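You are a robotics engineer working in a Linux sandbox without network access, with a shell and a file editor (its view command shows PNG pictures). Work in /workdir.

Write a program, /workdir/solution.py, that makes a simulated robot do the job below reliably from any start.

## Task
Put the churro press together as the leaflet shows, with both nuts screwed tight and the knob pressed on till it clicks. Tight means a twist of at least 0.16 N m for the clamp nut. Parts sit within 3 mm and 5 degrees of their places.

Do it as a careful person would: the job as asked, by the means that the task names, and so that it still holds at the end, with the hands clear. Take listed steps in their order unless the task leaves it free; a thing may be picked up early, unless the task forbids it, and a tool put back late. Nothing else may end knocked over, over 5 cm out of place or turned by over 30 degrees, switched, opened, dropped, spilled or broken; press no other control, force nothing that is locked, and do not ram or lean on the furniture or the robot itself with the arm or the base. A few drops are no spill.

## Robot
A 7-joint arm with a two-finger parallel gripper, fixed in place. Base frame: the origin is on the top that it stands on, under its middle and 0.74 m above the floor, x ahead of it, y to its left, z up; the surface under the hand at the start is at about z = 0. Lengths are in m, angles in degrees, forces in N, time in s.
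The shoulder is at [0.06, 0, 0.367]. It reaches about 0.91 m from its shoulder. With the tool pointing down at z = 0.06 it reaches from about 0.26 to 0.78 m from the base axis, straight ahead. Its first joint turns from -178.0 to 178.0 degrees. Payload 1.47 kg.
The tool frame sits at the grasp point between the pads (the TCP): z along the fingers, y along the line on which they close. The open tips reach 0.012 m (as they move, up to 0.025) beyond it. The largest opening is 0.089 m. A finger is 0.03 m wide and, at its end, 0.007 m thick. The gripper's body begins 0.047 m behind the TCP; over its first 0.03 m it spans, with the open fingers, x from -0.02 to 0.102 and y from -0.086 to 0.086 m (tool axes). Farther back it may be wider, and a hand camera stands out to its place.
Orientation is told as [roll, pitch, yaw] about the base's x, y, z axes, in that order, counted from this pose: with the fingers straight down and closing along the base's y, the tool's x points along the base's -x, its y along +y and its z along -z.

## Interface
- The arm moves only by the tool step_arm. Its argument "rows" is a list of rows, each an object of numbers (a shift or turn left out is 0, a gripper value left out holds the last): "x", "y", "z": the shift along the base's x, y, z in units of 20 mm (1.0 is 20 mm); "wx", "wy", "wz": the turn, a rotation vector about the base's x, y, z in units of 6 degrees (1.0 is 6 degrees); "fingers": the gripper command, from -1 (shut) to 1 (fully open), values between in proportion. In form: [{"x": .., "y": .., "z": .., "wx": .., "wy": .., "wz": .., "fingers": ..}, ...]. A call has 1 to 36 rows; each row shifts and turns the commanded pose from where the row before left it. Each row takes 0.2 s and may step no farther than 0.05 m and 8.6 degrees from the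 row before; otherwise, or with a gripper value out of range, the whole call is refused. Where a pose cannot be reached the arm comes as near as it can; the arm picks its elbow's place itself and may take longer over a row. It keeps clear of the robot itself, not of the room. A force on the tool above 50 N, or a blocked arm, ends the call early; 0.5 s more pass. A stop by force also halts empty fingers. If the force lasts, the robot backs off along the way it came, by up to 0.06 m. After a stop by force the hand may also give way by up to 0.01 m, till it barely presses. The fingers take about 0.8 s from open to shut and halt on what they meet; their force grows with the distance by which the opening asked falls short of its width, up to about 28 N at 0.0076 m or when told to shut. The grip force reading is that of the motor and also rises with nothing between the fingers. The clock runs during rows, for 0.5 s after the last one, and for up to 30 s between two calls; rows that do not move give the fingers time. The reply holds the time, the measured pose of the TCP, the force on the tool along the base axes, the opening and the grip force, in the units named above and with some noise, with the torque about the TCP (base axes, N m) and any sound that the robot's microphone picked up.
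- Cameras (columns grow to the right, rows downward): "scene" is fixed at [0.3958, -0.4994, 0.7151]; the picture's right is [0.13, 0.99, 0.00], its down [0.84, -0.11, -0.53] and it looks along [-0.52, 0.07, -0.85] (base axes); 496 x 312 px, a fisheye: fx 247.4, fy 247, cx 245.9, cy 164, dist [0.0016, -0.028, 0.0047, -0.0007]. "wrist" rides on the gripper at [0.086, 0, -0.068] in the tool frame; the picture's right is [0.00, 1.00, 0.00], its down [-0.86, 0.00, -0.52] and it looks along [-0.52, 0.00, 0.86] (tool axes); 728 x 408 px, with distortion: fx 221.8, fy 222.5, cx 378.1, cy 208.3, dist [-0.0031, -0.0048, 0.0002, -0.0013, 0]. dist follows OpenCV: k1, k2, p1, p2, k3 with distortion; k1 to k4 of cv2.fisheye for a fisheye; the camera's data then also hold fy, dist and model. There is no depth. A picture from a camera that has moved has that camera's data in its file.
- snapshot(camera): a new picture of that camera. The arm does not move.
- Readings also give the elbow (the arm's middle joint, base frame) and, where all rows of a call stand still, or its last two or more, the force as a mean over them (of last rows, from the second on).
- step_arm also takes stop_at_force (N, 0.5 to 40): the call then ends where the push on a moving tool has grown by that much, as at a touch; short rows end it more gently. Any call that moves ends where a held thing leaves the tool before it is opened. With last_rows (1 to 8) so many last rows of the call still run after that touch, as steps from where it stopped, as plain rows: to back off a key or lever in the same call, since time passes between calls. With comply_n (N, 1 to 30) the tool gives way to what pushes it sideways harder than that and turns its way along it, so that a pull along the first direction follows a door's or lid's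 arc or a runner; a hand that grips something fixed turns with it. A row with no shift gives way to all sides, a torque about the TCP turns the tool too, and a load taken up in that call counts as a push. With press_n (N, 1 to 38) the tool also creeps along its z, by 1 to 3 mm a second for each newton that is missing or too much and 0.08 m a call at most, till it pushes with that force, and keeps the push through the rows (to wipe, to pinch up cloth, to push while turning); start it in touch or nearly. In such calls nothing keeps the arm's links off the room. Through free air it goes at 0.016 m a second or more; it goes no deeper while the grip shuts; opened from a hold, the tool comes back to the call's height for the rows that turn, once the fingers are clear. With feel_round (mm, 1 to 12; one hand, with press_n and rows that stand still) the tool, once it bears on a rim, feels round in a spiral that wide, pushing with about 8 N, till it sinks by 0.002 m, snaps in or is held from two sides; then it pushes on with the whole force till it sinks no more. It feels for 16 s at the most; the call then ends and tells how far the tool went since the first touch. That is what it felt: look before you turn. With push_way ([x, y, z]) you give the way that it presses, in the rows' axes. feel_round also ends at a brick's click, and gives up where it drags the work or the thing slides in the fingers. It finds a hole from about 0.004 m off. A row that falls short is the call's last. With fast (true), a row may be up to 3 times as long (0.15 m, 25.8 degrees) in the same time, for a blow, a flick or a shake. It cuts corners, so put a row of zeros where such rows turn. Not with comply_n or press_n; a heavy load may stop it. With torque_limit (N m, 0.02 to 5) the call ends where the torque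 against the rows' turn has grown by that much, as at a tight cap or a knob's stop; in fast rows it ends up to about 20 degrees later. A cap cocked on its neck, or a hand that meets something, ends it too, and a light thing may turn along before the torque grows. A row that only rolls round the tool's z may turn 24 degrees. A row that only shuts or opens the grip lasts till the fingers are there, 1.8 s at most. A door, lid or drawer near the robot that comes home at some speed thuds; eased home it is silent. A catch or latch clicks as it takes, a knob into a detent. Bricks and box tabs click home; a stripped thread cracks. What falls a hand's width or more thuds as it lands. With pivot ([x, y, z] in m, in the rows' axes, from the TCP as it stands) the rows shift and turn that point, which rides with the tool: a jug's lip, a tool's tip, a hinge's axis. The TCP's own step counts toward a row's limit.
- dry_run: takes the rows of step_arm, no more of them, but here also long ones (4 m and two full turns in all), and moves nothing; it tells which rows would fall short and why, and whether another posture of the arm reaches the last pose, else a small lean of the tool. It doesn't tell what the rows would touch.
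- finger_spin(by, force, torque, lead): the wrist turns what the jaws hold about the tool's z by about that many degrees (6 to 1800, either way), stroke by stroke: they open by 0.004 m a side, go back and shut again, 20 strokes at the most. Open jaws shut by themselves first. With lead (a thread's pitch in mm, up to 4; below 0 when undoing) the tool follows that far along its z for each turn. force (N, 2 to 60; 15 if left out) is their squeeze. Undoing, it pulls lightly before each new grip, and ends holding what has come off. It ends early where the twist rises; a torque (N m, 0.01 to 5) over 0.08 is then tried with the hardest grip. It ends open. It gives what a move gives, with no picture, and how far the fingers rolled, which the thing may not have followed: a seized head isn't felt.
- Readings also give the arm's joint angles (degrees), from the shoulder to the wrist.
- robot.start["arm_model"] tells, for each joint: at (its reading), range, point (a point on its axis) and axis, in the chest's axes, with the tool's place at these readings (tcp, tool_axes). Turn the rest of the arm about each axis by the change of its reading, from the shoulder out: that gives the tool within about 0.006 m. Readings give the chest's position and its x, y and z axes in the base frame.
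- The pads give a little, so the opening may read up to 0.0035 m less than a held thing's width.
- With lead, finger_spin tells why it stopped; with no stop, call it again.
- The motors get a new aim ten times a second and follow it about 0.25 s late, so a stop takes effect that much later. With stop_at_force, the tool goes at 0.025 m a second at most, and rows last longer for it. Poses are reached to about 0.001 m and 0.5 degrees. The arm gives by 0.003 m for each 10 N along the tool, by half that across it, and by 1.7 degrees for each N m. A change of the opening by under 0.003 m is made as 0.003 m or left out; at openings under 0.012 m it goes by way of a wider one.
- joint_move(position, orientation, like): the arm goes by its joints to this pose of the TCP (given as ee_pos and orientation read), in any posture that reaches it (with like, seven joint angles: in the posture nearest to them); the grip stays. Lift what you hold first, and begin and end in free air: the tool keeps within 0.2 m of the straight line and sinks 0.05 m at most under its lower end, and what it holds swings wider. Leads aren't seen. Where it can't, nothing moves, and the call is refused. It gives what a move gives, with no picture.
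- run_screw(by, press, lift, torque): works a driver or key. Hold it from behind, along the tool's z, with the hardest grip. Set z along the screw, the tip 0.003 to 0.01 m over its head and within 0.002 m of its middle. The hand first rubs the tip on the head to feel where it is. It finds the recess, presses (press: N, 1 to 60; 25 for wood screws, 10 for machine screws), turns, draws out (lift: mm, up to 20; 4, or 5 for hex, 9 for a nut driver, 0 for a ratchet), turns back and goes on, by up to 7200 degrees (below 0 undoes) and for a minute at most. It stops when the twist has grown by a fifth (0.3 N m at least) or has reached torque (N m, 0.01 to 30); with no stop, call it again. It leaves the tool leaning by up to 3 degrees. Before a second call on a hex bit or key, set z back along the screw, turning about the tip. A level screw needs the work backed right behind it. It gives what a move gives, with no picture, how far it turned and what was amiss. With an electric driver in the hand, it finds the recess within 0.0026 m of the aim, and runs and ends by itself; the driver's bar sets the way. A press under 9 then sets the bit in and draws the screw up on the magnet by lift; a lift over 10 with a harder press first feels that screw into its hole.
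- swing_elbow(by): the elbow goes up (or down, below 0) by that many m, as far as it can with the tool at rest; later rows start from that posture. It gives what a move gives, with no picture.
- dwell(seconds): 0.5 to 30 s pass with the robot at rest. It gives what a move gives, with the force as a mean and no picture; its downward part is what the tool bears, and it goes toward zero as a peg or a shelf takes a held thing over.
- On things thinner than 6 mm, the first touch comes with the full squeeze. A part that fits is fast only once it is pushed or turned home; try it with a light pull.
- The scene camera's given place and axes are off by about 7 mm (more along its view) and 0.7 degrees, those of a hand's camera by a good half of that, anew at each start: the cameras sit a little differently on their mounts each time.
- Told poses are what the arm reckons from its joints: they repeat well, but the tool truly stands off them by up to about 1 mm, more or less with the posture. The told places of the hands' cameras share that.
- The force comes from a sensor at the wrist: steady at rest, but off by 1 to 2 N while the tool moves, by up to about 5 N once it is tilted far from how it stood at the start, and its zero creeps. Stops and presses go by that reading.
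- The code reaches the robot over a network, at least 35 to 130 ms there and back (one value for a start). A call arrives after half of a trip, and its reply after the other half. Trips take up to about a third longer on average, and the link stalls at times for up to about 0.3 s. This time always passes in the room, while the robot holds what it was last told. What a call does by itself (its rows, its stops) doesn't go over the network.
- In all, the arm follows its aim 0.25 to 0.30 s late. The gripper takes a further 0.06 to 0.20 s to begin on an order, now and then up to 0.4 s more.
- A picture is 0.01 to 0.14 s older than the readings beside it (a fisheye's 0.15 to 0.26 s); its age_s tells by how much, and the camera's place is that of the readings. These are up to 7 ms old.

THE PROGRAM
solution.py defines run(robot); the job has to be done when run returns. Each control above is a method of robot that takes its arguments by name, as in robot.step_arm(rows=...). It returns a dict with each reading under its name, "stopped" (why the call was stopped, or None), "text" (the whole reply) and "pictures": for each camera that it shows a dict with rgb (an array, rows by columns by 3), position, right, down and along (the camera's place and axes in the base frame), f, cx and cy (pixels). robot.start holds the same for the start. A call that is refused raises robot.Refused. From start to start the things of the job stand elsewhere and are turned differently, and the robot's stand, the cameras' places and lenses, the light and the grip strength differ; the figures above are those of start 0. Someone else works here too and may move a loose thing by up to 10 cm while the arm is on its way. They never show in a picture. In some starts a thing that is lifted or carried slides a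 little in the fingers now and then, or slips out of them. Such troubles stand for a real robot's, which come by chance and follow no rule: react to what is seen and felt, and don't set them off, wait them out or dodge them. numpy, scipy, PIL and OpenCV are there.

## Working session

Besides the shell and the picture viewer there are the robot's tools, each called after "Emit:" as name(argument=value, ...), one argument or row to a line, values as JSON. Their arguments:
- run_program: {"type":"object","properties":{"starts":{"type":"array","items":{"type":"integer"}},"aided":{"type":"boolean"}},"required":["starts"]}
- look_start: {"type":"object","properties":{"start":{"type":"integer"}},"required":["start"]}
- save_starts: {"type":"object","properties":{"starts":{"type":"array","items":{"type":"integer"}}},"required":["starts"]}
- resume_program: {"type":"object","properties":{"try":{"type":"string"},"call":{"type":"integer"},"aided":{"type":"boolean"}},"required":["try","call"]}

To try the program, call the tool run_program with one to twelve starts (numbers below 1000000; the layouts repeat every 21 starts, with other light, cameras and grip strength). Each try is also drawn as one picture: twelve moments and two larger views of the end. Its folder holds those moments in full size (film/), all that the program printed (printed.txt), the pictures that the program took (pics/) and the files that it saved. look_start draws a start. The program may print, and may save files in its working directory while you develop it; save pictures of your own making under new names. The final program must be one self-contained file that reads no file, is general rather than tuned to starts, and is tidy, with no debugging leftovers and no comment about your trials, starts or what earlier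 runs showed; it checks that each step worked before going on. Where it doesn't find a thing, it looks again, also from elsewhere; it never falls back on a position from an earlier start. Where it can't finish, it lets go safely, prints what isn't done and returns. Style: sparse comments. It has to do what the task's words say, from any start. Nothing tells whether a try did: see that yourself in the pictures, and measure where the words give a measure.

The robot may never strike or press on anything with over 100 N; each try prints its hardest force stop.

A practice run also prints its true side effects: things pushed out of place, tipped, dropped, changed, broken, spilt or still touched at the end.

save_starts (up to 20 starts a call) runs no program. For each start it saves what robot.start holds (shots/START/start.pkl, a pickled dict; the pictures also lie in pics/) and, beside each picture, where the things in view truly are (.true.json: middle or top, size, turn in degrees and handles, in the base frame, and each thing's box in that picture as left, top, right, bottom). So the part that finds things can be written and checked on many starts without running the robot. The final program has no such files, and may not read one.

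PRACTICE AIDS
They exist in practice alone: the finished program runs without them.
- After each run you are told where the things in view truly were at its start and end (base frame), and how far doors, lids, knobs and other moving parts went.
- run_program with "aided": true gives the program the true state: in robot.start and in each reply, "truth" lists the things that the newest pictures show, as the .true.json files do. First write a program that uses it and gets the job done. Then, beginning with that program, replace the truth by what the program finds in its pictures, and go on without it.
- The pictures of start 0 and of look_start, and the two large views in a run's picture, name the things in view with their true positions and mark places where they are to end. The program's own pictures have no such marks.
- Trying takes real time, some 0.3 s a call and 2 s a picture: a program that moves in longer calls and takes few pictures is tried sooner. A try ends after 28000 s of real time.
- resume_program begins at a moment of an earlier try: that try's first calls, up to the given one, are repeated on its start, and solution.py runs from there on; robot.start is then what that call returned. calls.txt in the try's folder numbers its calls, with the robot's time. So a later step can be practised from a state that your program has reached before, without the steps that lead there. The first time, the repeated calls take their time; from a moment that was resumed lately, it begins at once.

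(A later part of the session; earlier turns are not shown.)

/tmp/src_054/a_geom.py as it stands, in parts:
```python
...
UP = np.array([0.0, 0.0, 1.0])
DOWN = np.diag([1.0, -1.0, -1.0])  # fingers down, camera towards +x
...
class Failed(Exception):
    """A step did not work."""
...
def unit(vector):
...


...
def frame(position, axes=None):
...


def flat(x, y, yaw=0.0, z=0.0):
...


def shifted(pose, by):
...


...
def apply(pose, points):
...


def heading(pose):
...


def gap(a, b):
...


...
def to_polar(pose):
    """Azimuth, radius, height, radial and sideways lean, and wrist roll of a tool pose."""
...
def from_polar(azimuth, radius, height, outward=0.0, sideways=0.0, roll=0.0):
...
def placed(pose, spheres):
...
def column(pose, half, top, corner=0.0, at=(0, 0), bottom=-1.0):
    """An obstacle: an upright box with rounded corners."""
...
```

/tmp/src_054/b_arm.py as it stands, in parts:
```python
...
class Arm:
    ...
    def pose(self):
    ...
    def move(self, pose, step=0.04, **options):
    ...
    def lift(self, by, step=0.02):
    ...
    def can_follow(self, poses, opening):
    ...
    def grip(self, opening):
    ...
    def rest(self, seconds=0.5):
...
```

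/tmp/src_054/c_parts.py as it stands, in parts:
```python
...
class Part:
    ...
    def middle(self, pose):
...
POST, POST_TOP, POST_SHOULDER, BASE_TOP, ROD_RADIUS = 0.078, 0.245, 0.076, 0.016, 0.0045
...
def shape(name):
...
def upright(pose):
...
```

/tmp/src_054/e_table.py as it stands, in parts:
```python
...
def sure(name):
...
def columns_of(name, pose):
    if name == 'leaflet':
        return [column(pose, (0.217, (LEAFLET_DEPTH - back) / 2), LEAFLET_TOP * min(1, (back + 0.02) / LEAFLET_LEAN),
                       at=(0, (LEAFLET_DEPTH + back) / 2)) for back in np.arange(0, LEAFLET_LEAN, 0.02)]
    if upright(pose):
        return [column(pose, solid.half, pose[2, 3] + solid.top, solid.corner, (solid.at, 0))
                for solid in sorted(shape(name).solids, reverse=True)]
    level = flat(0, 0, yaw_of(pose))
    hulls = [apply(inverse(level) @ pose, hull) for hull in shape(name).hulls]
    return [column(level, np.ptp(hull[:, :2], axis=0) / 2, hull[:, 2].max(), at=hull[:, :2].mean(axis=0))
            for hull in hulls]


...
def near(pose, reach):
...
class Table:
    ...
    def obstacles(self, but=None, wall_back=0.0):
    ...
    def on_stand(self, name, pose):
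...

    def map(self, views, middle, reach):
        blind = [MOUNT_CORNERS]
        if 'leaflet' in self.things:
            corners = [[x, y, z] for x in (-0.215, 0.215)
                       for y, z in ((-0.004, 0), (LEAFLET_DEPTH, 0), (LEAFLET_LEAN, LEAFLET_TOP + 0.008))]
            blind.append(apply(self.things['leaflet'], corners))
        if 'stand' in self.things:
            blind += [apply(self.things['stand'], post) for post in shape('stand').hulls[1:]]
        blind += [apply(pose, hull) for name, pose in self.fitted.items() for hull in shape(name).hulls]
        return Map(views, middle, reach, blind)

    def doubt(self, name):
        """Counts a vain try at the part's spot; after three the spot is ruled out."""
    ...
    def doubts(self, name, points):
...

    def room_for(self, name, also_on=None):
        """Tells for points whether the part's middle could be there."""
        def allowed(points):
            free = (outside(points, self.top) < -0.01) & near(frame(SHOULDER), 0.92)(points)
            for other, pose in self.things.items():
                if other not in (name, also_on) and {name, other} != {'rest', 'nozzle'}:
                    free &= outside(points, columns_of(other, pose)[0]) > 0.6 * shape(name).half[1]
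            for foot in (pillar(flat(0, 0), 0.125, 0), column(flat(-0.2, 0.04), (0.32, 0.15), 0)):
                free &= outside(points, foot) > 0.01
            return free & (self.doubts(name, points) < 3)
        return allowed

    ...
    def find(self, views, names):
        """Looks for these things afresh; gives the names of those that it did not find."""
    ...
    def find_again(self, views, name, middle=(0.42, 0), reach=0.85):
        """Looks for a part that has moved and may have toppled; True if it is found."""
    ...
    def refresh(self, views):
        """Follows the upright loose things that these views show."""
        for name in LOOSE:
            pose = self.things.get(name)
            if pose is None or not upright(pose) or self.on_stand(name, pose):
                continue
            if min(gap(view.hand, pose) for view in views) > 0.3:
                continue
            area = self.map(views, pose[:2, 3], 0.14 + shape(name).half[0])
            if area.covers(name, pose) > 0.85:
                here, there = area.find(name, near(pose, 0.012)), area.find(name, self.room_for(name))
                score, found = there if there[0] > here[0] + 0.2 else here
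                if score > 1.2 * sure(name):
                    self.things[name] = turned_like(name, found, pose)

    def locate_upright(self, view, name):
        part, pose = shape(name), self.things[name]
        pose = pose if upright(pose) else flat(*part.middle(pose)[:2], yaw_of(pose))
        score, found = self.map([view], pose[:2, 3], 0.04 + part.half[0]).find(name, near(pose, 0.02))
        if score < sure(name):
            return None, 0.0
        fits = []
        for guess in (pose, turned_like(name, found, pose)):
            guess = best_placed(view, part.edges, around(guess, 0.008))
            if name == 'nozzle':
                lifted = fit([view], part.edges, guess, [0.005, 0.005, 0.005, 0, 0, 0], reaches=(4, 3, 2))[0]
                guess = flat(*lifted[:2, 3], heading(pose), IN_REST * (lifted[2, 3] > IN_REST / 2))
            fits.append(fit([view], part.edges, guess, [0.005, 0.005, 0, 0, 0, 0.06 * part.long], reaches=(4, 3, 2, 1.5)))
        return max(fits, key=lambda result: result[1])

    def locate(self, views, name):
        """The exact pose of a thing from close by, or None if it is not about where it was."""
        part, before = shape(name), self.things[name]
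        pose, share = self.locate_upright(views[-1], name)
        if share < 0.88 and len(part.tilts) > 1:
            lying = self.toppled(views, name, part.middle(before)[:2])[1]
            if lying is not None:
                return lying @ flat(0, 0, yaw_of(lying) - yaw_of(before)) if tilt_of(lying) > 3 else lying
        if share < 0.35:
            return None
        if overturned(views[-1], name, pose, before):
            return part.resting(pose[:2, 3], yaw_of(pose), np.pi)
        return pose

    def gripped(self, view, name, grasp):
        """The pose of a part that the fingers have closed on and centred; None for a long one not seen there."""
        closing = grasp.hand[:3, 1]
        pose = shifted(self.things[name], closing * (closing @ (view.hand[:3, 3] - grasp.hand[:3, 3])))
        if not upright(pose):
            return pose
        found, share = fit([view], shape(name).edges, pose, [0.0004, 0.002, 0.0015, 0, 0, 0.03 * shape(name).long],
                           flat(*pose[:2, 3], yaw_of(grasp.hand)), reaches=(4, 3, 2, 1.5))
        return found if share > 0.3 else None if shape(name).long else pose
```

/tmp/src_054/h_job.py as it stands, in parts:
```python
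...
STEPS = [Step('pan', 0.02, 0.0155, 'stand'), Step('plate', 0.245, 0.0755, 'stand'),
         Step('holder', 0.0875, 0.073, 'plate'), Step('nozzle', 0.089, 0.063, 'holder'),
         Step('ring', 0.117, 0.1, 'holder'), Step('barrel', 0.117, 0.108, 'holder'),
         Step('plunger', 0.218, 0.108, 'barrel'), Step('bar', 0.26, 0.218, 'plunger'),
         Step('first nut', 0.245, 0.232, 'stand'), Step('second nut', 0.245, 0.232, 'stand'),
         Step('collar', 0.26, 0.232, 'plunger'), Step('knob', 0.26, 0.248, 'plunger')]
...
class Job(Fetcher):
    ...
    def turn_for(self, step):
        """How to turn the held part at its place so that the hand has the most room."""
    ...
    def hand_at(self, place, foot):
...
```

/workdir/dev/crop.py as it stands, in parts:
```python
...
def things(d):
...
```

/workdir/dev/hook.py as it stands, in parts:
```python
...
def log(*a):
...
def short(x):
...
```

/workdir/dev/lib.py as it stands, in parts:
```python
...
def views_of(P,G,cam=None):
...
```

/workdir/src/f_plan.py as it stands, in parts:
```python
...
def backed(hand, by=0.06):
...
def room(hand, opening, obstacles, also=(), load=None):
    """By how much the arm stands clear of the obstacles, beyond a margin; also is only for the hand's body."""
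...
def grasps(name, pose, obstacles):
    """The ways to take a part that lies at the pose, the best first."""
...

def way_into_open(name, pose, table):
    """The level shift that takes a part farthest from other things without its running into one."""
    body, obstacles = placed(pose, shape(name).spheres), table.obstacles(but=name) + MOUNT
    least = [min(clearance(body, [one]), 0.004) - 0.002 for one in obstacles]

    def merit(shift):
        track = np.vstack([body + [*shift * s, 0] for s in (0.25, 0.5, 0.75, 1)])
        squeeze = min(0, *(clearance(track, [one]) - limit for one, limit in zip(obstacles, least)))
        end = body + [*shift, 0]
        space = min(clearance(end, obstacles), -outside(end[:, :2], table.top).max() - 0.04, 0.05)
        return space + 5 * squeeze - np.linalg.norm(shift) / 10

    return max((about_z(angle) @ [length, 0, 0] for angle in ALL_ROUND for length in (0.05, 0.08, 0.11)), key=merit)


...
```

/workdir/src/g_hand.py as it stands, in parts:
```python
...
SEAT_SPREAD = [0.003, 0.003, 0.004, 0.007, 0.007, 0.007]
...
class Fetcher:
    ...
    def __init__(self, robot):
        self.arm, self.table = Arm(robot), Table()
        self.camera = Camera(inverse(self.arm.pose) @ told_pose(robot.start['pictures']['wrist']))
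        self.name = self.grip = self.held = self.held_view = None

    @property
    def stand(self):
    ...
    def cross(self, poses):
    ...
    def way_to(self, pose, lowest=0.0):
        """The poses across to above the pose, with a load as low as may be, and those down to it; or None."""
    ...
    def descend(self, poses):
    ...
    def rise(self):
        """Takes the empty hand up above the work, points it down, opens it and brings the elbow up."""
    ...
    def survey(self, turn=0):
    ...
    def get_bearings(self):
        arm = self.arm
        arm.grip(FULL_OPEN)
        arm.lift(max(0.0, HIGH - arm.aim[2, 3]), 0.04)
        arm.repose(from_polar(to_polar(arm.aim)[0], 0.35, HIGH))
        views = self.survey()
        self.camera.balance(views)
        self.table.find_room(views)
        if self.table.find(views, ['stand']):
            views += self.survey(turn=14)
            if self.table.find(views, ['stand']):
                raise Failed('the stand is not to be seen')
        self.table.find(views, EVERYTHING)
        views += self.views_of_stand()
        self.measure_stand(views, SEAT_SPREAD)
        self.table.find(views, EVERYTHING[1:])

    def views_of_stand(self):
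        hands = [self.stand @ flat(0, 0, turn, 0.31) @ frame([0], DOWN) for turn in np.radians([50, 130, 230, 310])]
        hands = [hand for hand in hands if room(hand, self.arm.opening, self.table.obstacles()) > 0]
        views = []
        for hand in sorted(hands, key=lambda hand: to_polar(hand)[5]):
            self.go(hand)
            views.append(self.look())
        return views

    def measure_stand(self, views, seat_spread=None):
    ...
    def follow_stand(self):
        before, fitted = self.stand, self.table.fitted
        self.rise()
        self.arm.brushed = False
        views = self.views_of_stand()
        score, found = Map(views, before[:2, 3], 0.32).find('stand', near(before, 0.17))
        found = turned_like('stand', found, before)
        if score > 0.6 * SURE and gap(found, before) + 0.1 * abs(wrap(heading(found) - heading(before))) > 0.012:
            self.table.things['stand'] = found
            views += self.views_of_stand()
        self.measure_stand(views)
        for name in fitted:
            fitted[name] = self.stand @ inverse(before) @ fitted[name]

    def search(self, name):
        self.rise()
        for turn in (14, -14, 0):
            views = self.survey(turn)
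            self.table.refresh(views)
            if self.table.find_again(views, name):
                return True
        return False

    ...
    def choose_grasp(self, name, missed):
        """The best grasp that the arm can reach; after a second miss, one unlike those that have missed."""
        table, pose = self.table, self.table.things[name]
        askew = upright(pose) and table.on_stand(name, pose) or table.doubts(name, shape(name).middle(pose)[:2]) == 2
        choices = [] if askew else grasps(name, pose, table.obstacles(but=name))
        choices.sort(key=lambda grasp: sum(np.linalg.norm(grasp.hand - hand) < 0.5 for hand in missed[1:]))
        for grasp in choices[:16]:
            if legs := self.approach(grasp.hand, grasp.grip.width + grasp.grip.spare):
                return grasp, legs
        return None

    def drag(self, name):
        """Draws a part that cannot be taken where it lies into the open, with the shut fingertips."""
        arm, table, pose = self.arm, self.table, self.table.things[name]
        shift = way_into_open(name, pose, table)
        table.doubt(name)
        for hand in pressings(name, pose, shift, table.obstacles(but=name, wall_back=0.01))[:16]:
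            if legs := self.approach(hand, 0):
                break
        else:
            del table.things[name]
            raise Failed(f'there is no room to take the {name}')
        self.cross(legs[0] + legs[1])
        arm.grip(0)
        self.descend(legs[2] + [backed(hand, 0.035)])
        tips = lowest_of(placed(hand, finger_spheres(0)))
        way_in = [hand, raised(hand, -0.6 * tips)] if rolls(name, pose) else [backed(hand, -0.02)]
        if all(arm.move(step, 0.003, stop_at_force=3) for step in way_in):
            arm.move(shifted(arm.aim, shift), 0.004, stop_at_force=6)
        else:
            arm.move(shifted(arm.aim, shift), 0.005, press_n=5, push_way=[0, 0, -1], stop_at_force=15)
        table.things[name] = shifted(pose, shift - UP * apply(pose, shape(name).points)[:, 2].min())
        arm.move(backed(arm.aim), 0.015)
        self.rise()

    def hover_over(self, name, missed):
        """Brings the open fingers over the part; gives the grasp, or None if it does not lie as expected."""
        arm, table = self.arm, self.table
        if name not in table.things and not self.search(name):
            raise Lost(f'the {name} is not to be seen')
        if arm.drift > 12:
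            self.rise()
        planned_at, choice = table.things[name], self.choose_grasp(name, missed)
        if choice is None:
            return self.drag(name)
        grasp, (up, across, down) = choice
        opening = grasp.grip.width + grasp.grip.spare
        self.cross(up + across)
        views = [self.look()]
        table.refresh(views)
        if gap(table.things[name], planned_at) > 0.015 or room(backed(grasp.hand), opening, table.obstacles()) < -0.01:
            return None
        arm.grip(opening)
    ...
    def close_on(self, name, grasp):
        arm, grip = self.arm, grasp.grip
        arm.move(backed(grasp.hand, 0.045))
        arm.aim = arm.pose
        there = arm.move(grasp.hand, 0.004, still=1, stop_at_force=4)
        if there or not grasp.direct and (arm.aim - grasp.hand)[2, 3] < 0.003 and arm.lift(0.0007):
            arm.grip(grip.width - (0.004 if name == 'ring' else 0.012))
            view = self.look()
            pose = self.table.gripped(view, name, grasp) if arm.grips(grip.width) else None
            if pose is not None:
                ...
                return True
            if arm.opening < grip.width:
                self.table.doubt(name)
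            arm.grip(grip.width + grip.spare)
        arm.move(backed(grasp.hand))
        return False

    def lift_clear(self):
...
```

View /tmp/a.png

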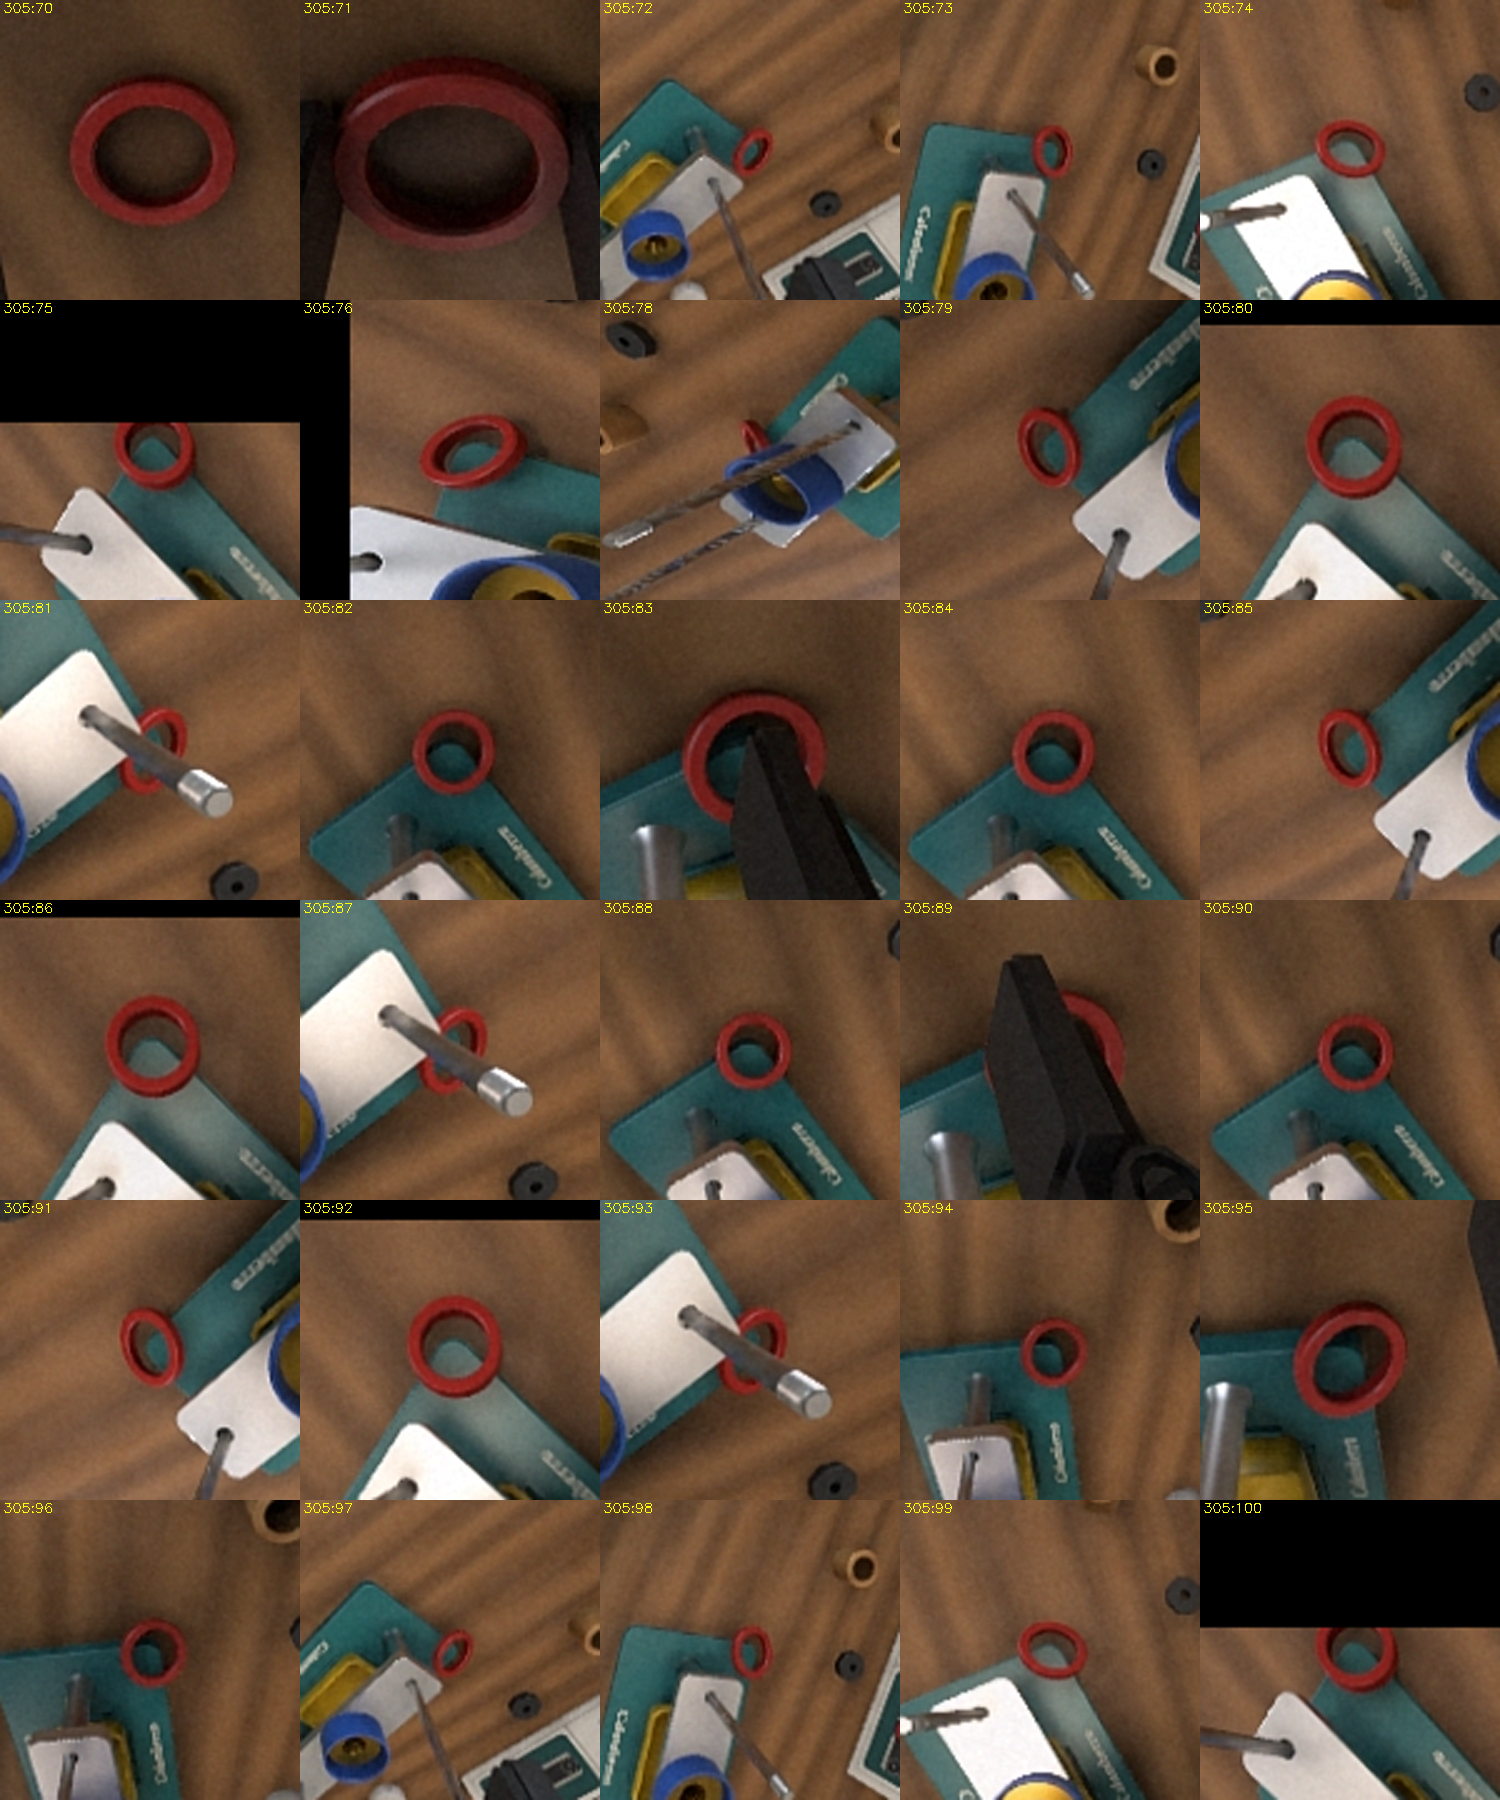

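```bash
cd /workdir && cp -r src /tmp/src_056 && python3 - <<'E'
def sub(p, *pairs):
    s=open(p).read()
    for old,new in pairs:
        assert s.count(old)==1,(p,old,s.count(old)); s=s.replace(old,new)
    open(p,'w').write(s)

sub('src/e_table.py',
("""        return [column(pose, solid.half, pose[2, 3] + solid.top, solid.corner, (solid.at, 0))
                for solid in sorted(shape(name).solids, reverse=True)]
""","""        bottom = pose[2, 3] if pose[2, 3] > 0.05 else -1.0
        return [column(pose, solid.half, pose[2, 3] + solid.top, solid.corner, (solid.at, 0), bottom)
                for solid in sorted(shape(name).solids, reverse=True)]
"""),
("""    def map(self, views, middle, reach):
""","""    def askew(self, name):
        \"\"\"Whether a part that looks upright lies on the stand, where it may well lean.\"\"\"
        return upright(self.things[name]) and self.on_stand(name, self.things[name])

    def map(self, views, middle, reach):
"""),
("""    def room_for(self, name, also_on=None):
""","""    def forget_doubts(self):
        \"\"\"Gives the spots that were ruled out another chance; False if there are none.\"\"\"
        leads, self.false_leads = self.false_leads, []
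        return bool(leads)

    def room_for(self, name, also_on=None):
"""),
("""            if pose is None or not upright(pose) or self.on_stand(name, pose):
                continue
""","""            if pose is None or not upright(pose) or self.askew(name):
                continue
"""),
("""        score, found = self.map([view], pose[:2, 3], 0.04 + part.half[0]).find(name, near(pose, 0.02))
        if score < sure(name):
""","""        score, found = self.map([view], pose[:2, 3], 0.04 + part.half[0]).find(name, near(pose, 0.02), pose[2, 3])
        if score < sure(name) * (0.6 if self.askew(name) else 1):
"""),
("""        if share < 0.35:
            return None
""","""        if share < 0.35:
            return before if pose is not None and self.askew(name) else None
"""),
("""        if not upright(pose):
            return pose
        found, share""","""        if not upright(pose) or self.askew(name):
            return pose
        found, share"""),
)

sub('src/f_plan.py',
("""def way_into_open(name, pose, table):
    \"\"\"The level shift that takes a part farthest from other things without its running into one.\"\"\"
""","""def way_into_open(name, pose, table, last):
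    \"\"\"The level shift that takes a part farthest from other things without its running into one; unlike the last.\"\"\"
"""),
("""        return space + 5 * squeeze - np.linalg.norm(shift) / 10
""","""        return space + 5 * squeeze - np.linalg.norm(shift) / 10 - 0.04 * max(0, unit(shift) @ unit(last)) ** 2
"""))

sub('src/g_hand.py',
("""        self.name = self.grip = self.held = self.held_view = None
""","""        self.name = self.grip = self.held = self.held_view = None
        self.vain_drag = np.zeros(3)
"""),
("""        views += self.views_of_stand()
        self.measure_stand(views, SEAT_SPREAD)
""","""        views += self.views_of(self.stand)
        self.measure_stand(views, SEAT_SPREAD)
"""),
("""    def views_of_stand(self):
        hands = [self.stand @ flat(0, 0, turn, 0.31) @ frame([0], DOWN) for turn in np.radians([50, 130, 230, 310])]
""","""    def views_of(self, spot):
        hands = [spot @ flat(0, 0, turn, 0.31) @ frame([0], DOWN) for turn in np.radians([50, 130, 230, 310])]
"""),
("""        views = self.views_of_stand()
        score""","""        views = self.views_of(before)
        score"""),
("""            views += self.views_of_stand()
        self.measure_stand(views)""","""            views += self.views_of(found)
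        self.measure_stand(views)"""),
("""            views = self.survey(turn)
            self.table.refresh(views)
""","""            views = self.survey(turn) + (self.views_of(self.stand) if turn <= 0 else [])
            self.table.refresh(views)
"""),
("""        table, pose = self.table, self.table.things[name]
        askew = upright(pose) and table.on_stand(name, pose) or table.doubts(name, shape(name).middle(pose)[:2]) == 2
        choices = [] if askew else grasps(name, pose, table.obstacles(but=name))
""","""        table = self.table
        choices = grasps(name, table.things[name], table.obstacles(but=name))
"""),
("""                return grasp, legs
""","""                return grasp._replace(direct=grasp.direct and not table.askew(name)), legs
"""),
("""        shift = way_into_open(name, pose, table)
""","""        shift = self.vain_drag = way_into_open(name, pose, table, self.vain_drag)
"""),
("""        table.things[name] = shifted(pose, shift - UP * apply(pose, shape(name).points)[:, 2].min())
        arm.move(backed(arm.aim), 0.015)
        self.rise()
""","""        arm.move(backed(arm.aim), 0.015)
        self.rise()
        spot = flat(*(shape(name).middle(pose) + shift / 2)[:2], heading(self.stand))
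        if table.find_again(self.views_of(spot), name, spot[:2, 3], 0.25) and gap(table.things[name], pose) > 0.02:
            self.vain_drag = np.zeros(3)
"""),
("""        if name not in table.things and not self.search(name):
""","""        if not (name in table.things or self.search(name) or table.forget_doubts() and self.search(name)):
"""),
("""        planned_at, choice = table.things[name], self.choose_grasp(name, missed)
        if choice is None:
""","""        planned_at = table.things[name]
        choice = table.doubts(name, shape(name).middle(planned_at)[:2]) != 2 and self.choose_grasp(name, missed)
        if not choice:
"""),
("""        if there or not grasp.direct and (arm.aim - grasp.hand)[2, 3] < 0.003 and arm.lift(0.0007):
""","""        short = (arm.aim - grasp.hand)[2, 3]
        if there or not grasp.direct and short < (BASE_TOP if self.table.askew(name) else 0.003) and arm.lift(0.0007):
"""),
("""            if arm.opening < grip.width:
                self.table.doubt(name)
            arm.grip(grip.width + grip.spare)
        arm.move(backed(grasp.hand))
        return False
""","""            empty = arm.opening < grip.width
            arm.grip(grip.width + grip.spare)
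        if empty or self.table.askew(name):
            self.table.doubt(name)
        arm.move(backed(grasp.hand))
        return False
"""),
("""        arm, grip = self.arm, grasp.grip
        arm.move(backed(grasp.hand, 0.045))
""","""        arm, grip, empty = self.arm, grasp.grip, False
        arm.move(backed(grasp.hand, 0.045))
"""),
)
E
cat > dev/t_stand.py <<'E'

# ---- stand drill: lets a carried part fall on or by the stand
import zlib
DRILL = dict(names=set(), rng=None)
_put_in = Job.put_in
def put_in(self, step):
    if step.name in DRILL['names']:
        DRILL['names'].discard(step.name)
        rng, arm = DRILL['rng'], self.arm
        load = placed(self.held, shape(self.name).spheres)
        for _ in range(200):
            x, y = rng.uniform(-0.13, 0.13), rng.uniform(-0.085, 0.085)
            if abs(y) < 0.035 and abs(x) < 0.1 and step.name not in ('pan', 'plate'): continue
            place = self.stand @ flat(x, y, self.turn_for(step) + rng.uniform(-0.5, 0.5))
            hand = self.hand_at(place, min(step.entry + 0.025, rng.uniform(0.08, 0.27)) + 0.02)
            if room(hand, arm.opening + 0.014, self.table.obstacles(), load=load) > 0.004:
                legs = self.way_to(hand)
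                if legs and arm.can_follow(sum(legs, []), arm.opening):
                    self.cross(legs[0]); self.descend(legs[1])
                    arm.holding = False
                    arm.grip(arm.opening + 0.014); arm.rest(1)
                    log('DRILL drop', step.name, x, y, short(hand)); print('drill', step.name, round(x, 3), round(y, 3), round(hand[2, 3], 2))
                    raise Failed('drill')
    return _put_in(self, step)
Job.put_in = put_in
_run2 = run
def run(robot):
    rng = DRILL['rng'] = np.random.default_rng(zlib.crc32(np.asarray(robot.start['pictures']['wrist']['rgb']).tobytes()))
    DRILL['names'] = set(rng.choice([s.name for s in STEPS], 4, replace=False))
    _run2(robot)
E
./build.sh dev/t_stand.py; awk 'length > 124 {print FILENAME": "FNR": "length}' src/*.py; grep -n "views_of_stand" src/*.py dev/hook.py
```

```text
(no output)
```

```bash
cd /workdir && python3 - <<'E'
p='src/g_hand.py'; s=open(p).read()
old="""        spot = flat(*(shape(name).middle(pose) + shift / 2)[:2], heading(self.stand))
        if table.find_again(self.views_of(spot), name, spot[:2, 3], 0.25) and gap(table.things[name], pose) > 0.02:
"""
new="""        azimuth, radius = to_polar(shifted(pose, shift / 2))[:2]
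        views = self.views_of(flat(*from_polar(azimuth, np.clip(radius, 0.25, 0.6), 0)[:2, 3], azimuth))
        if table.find_again(views, name, pose[:2, 3], 0.25) and gap(table.things[name], pose) > 0.02:
"""
assert old in s; open(p,'w').write(s.replace(old,new))
E
./build.sh dev/t_stand.py
```

```text
(no output)
```

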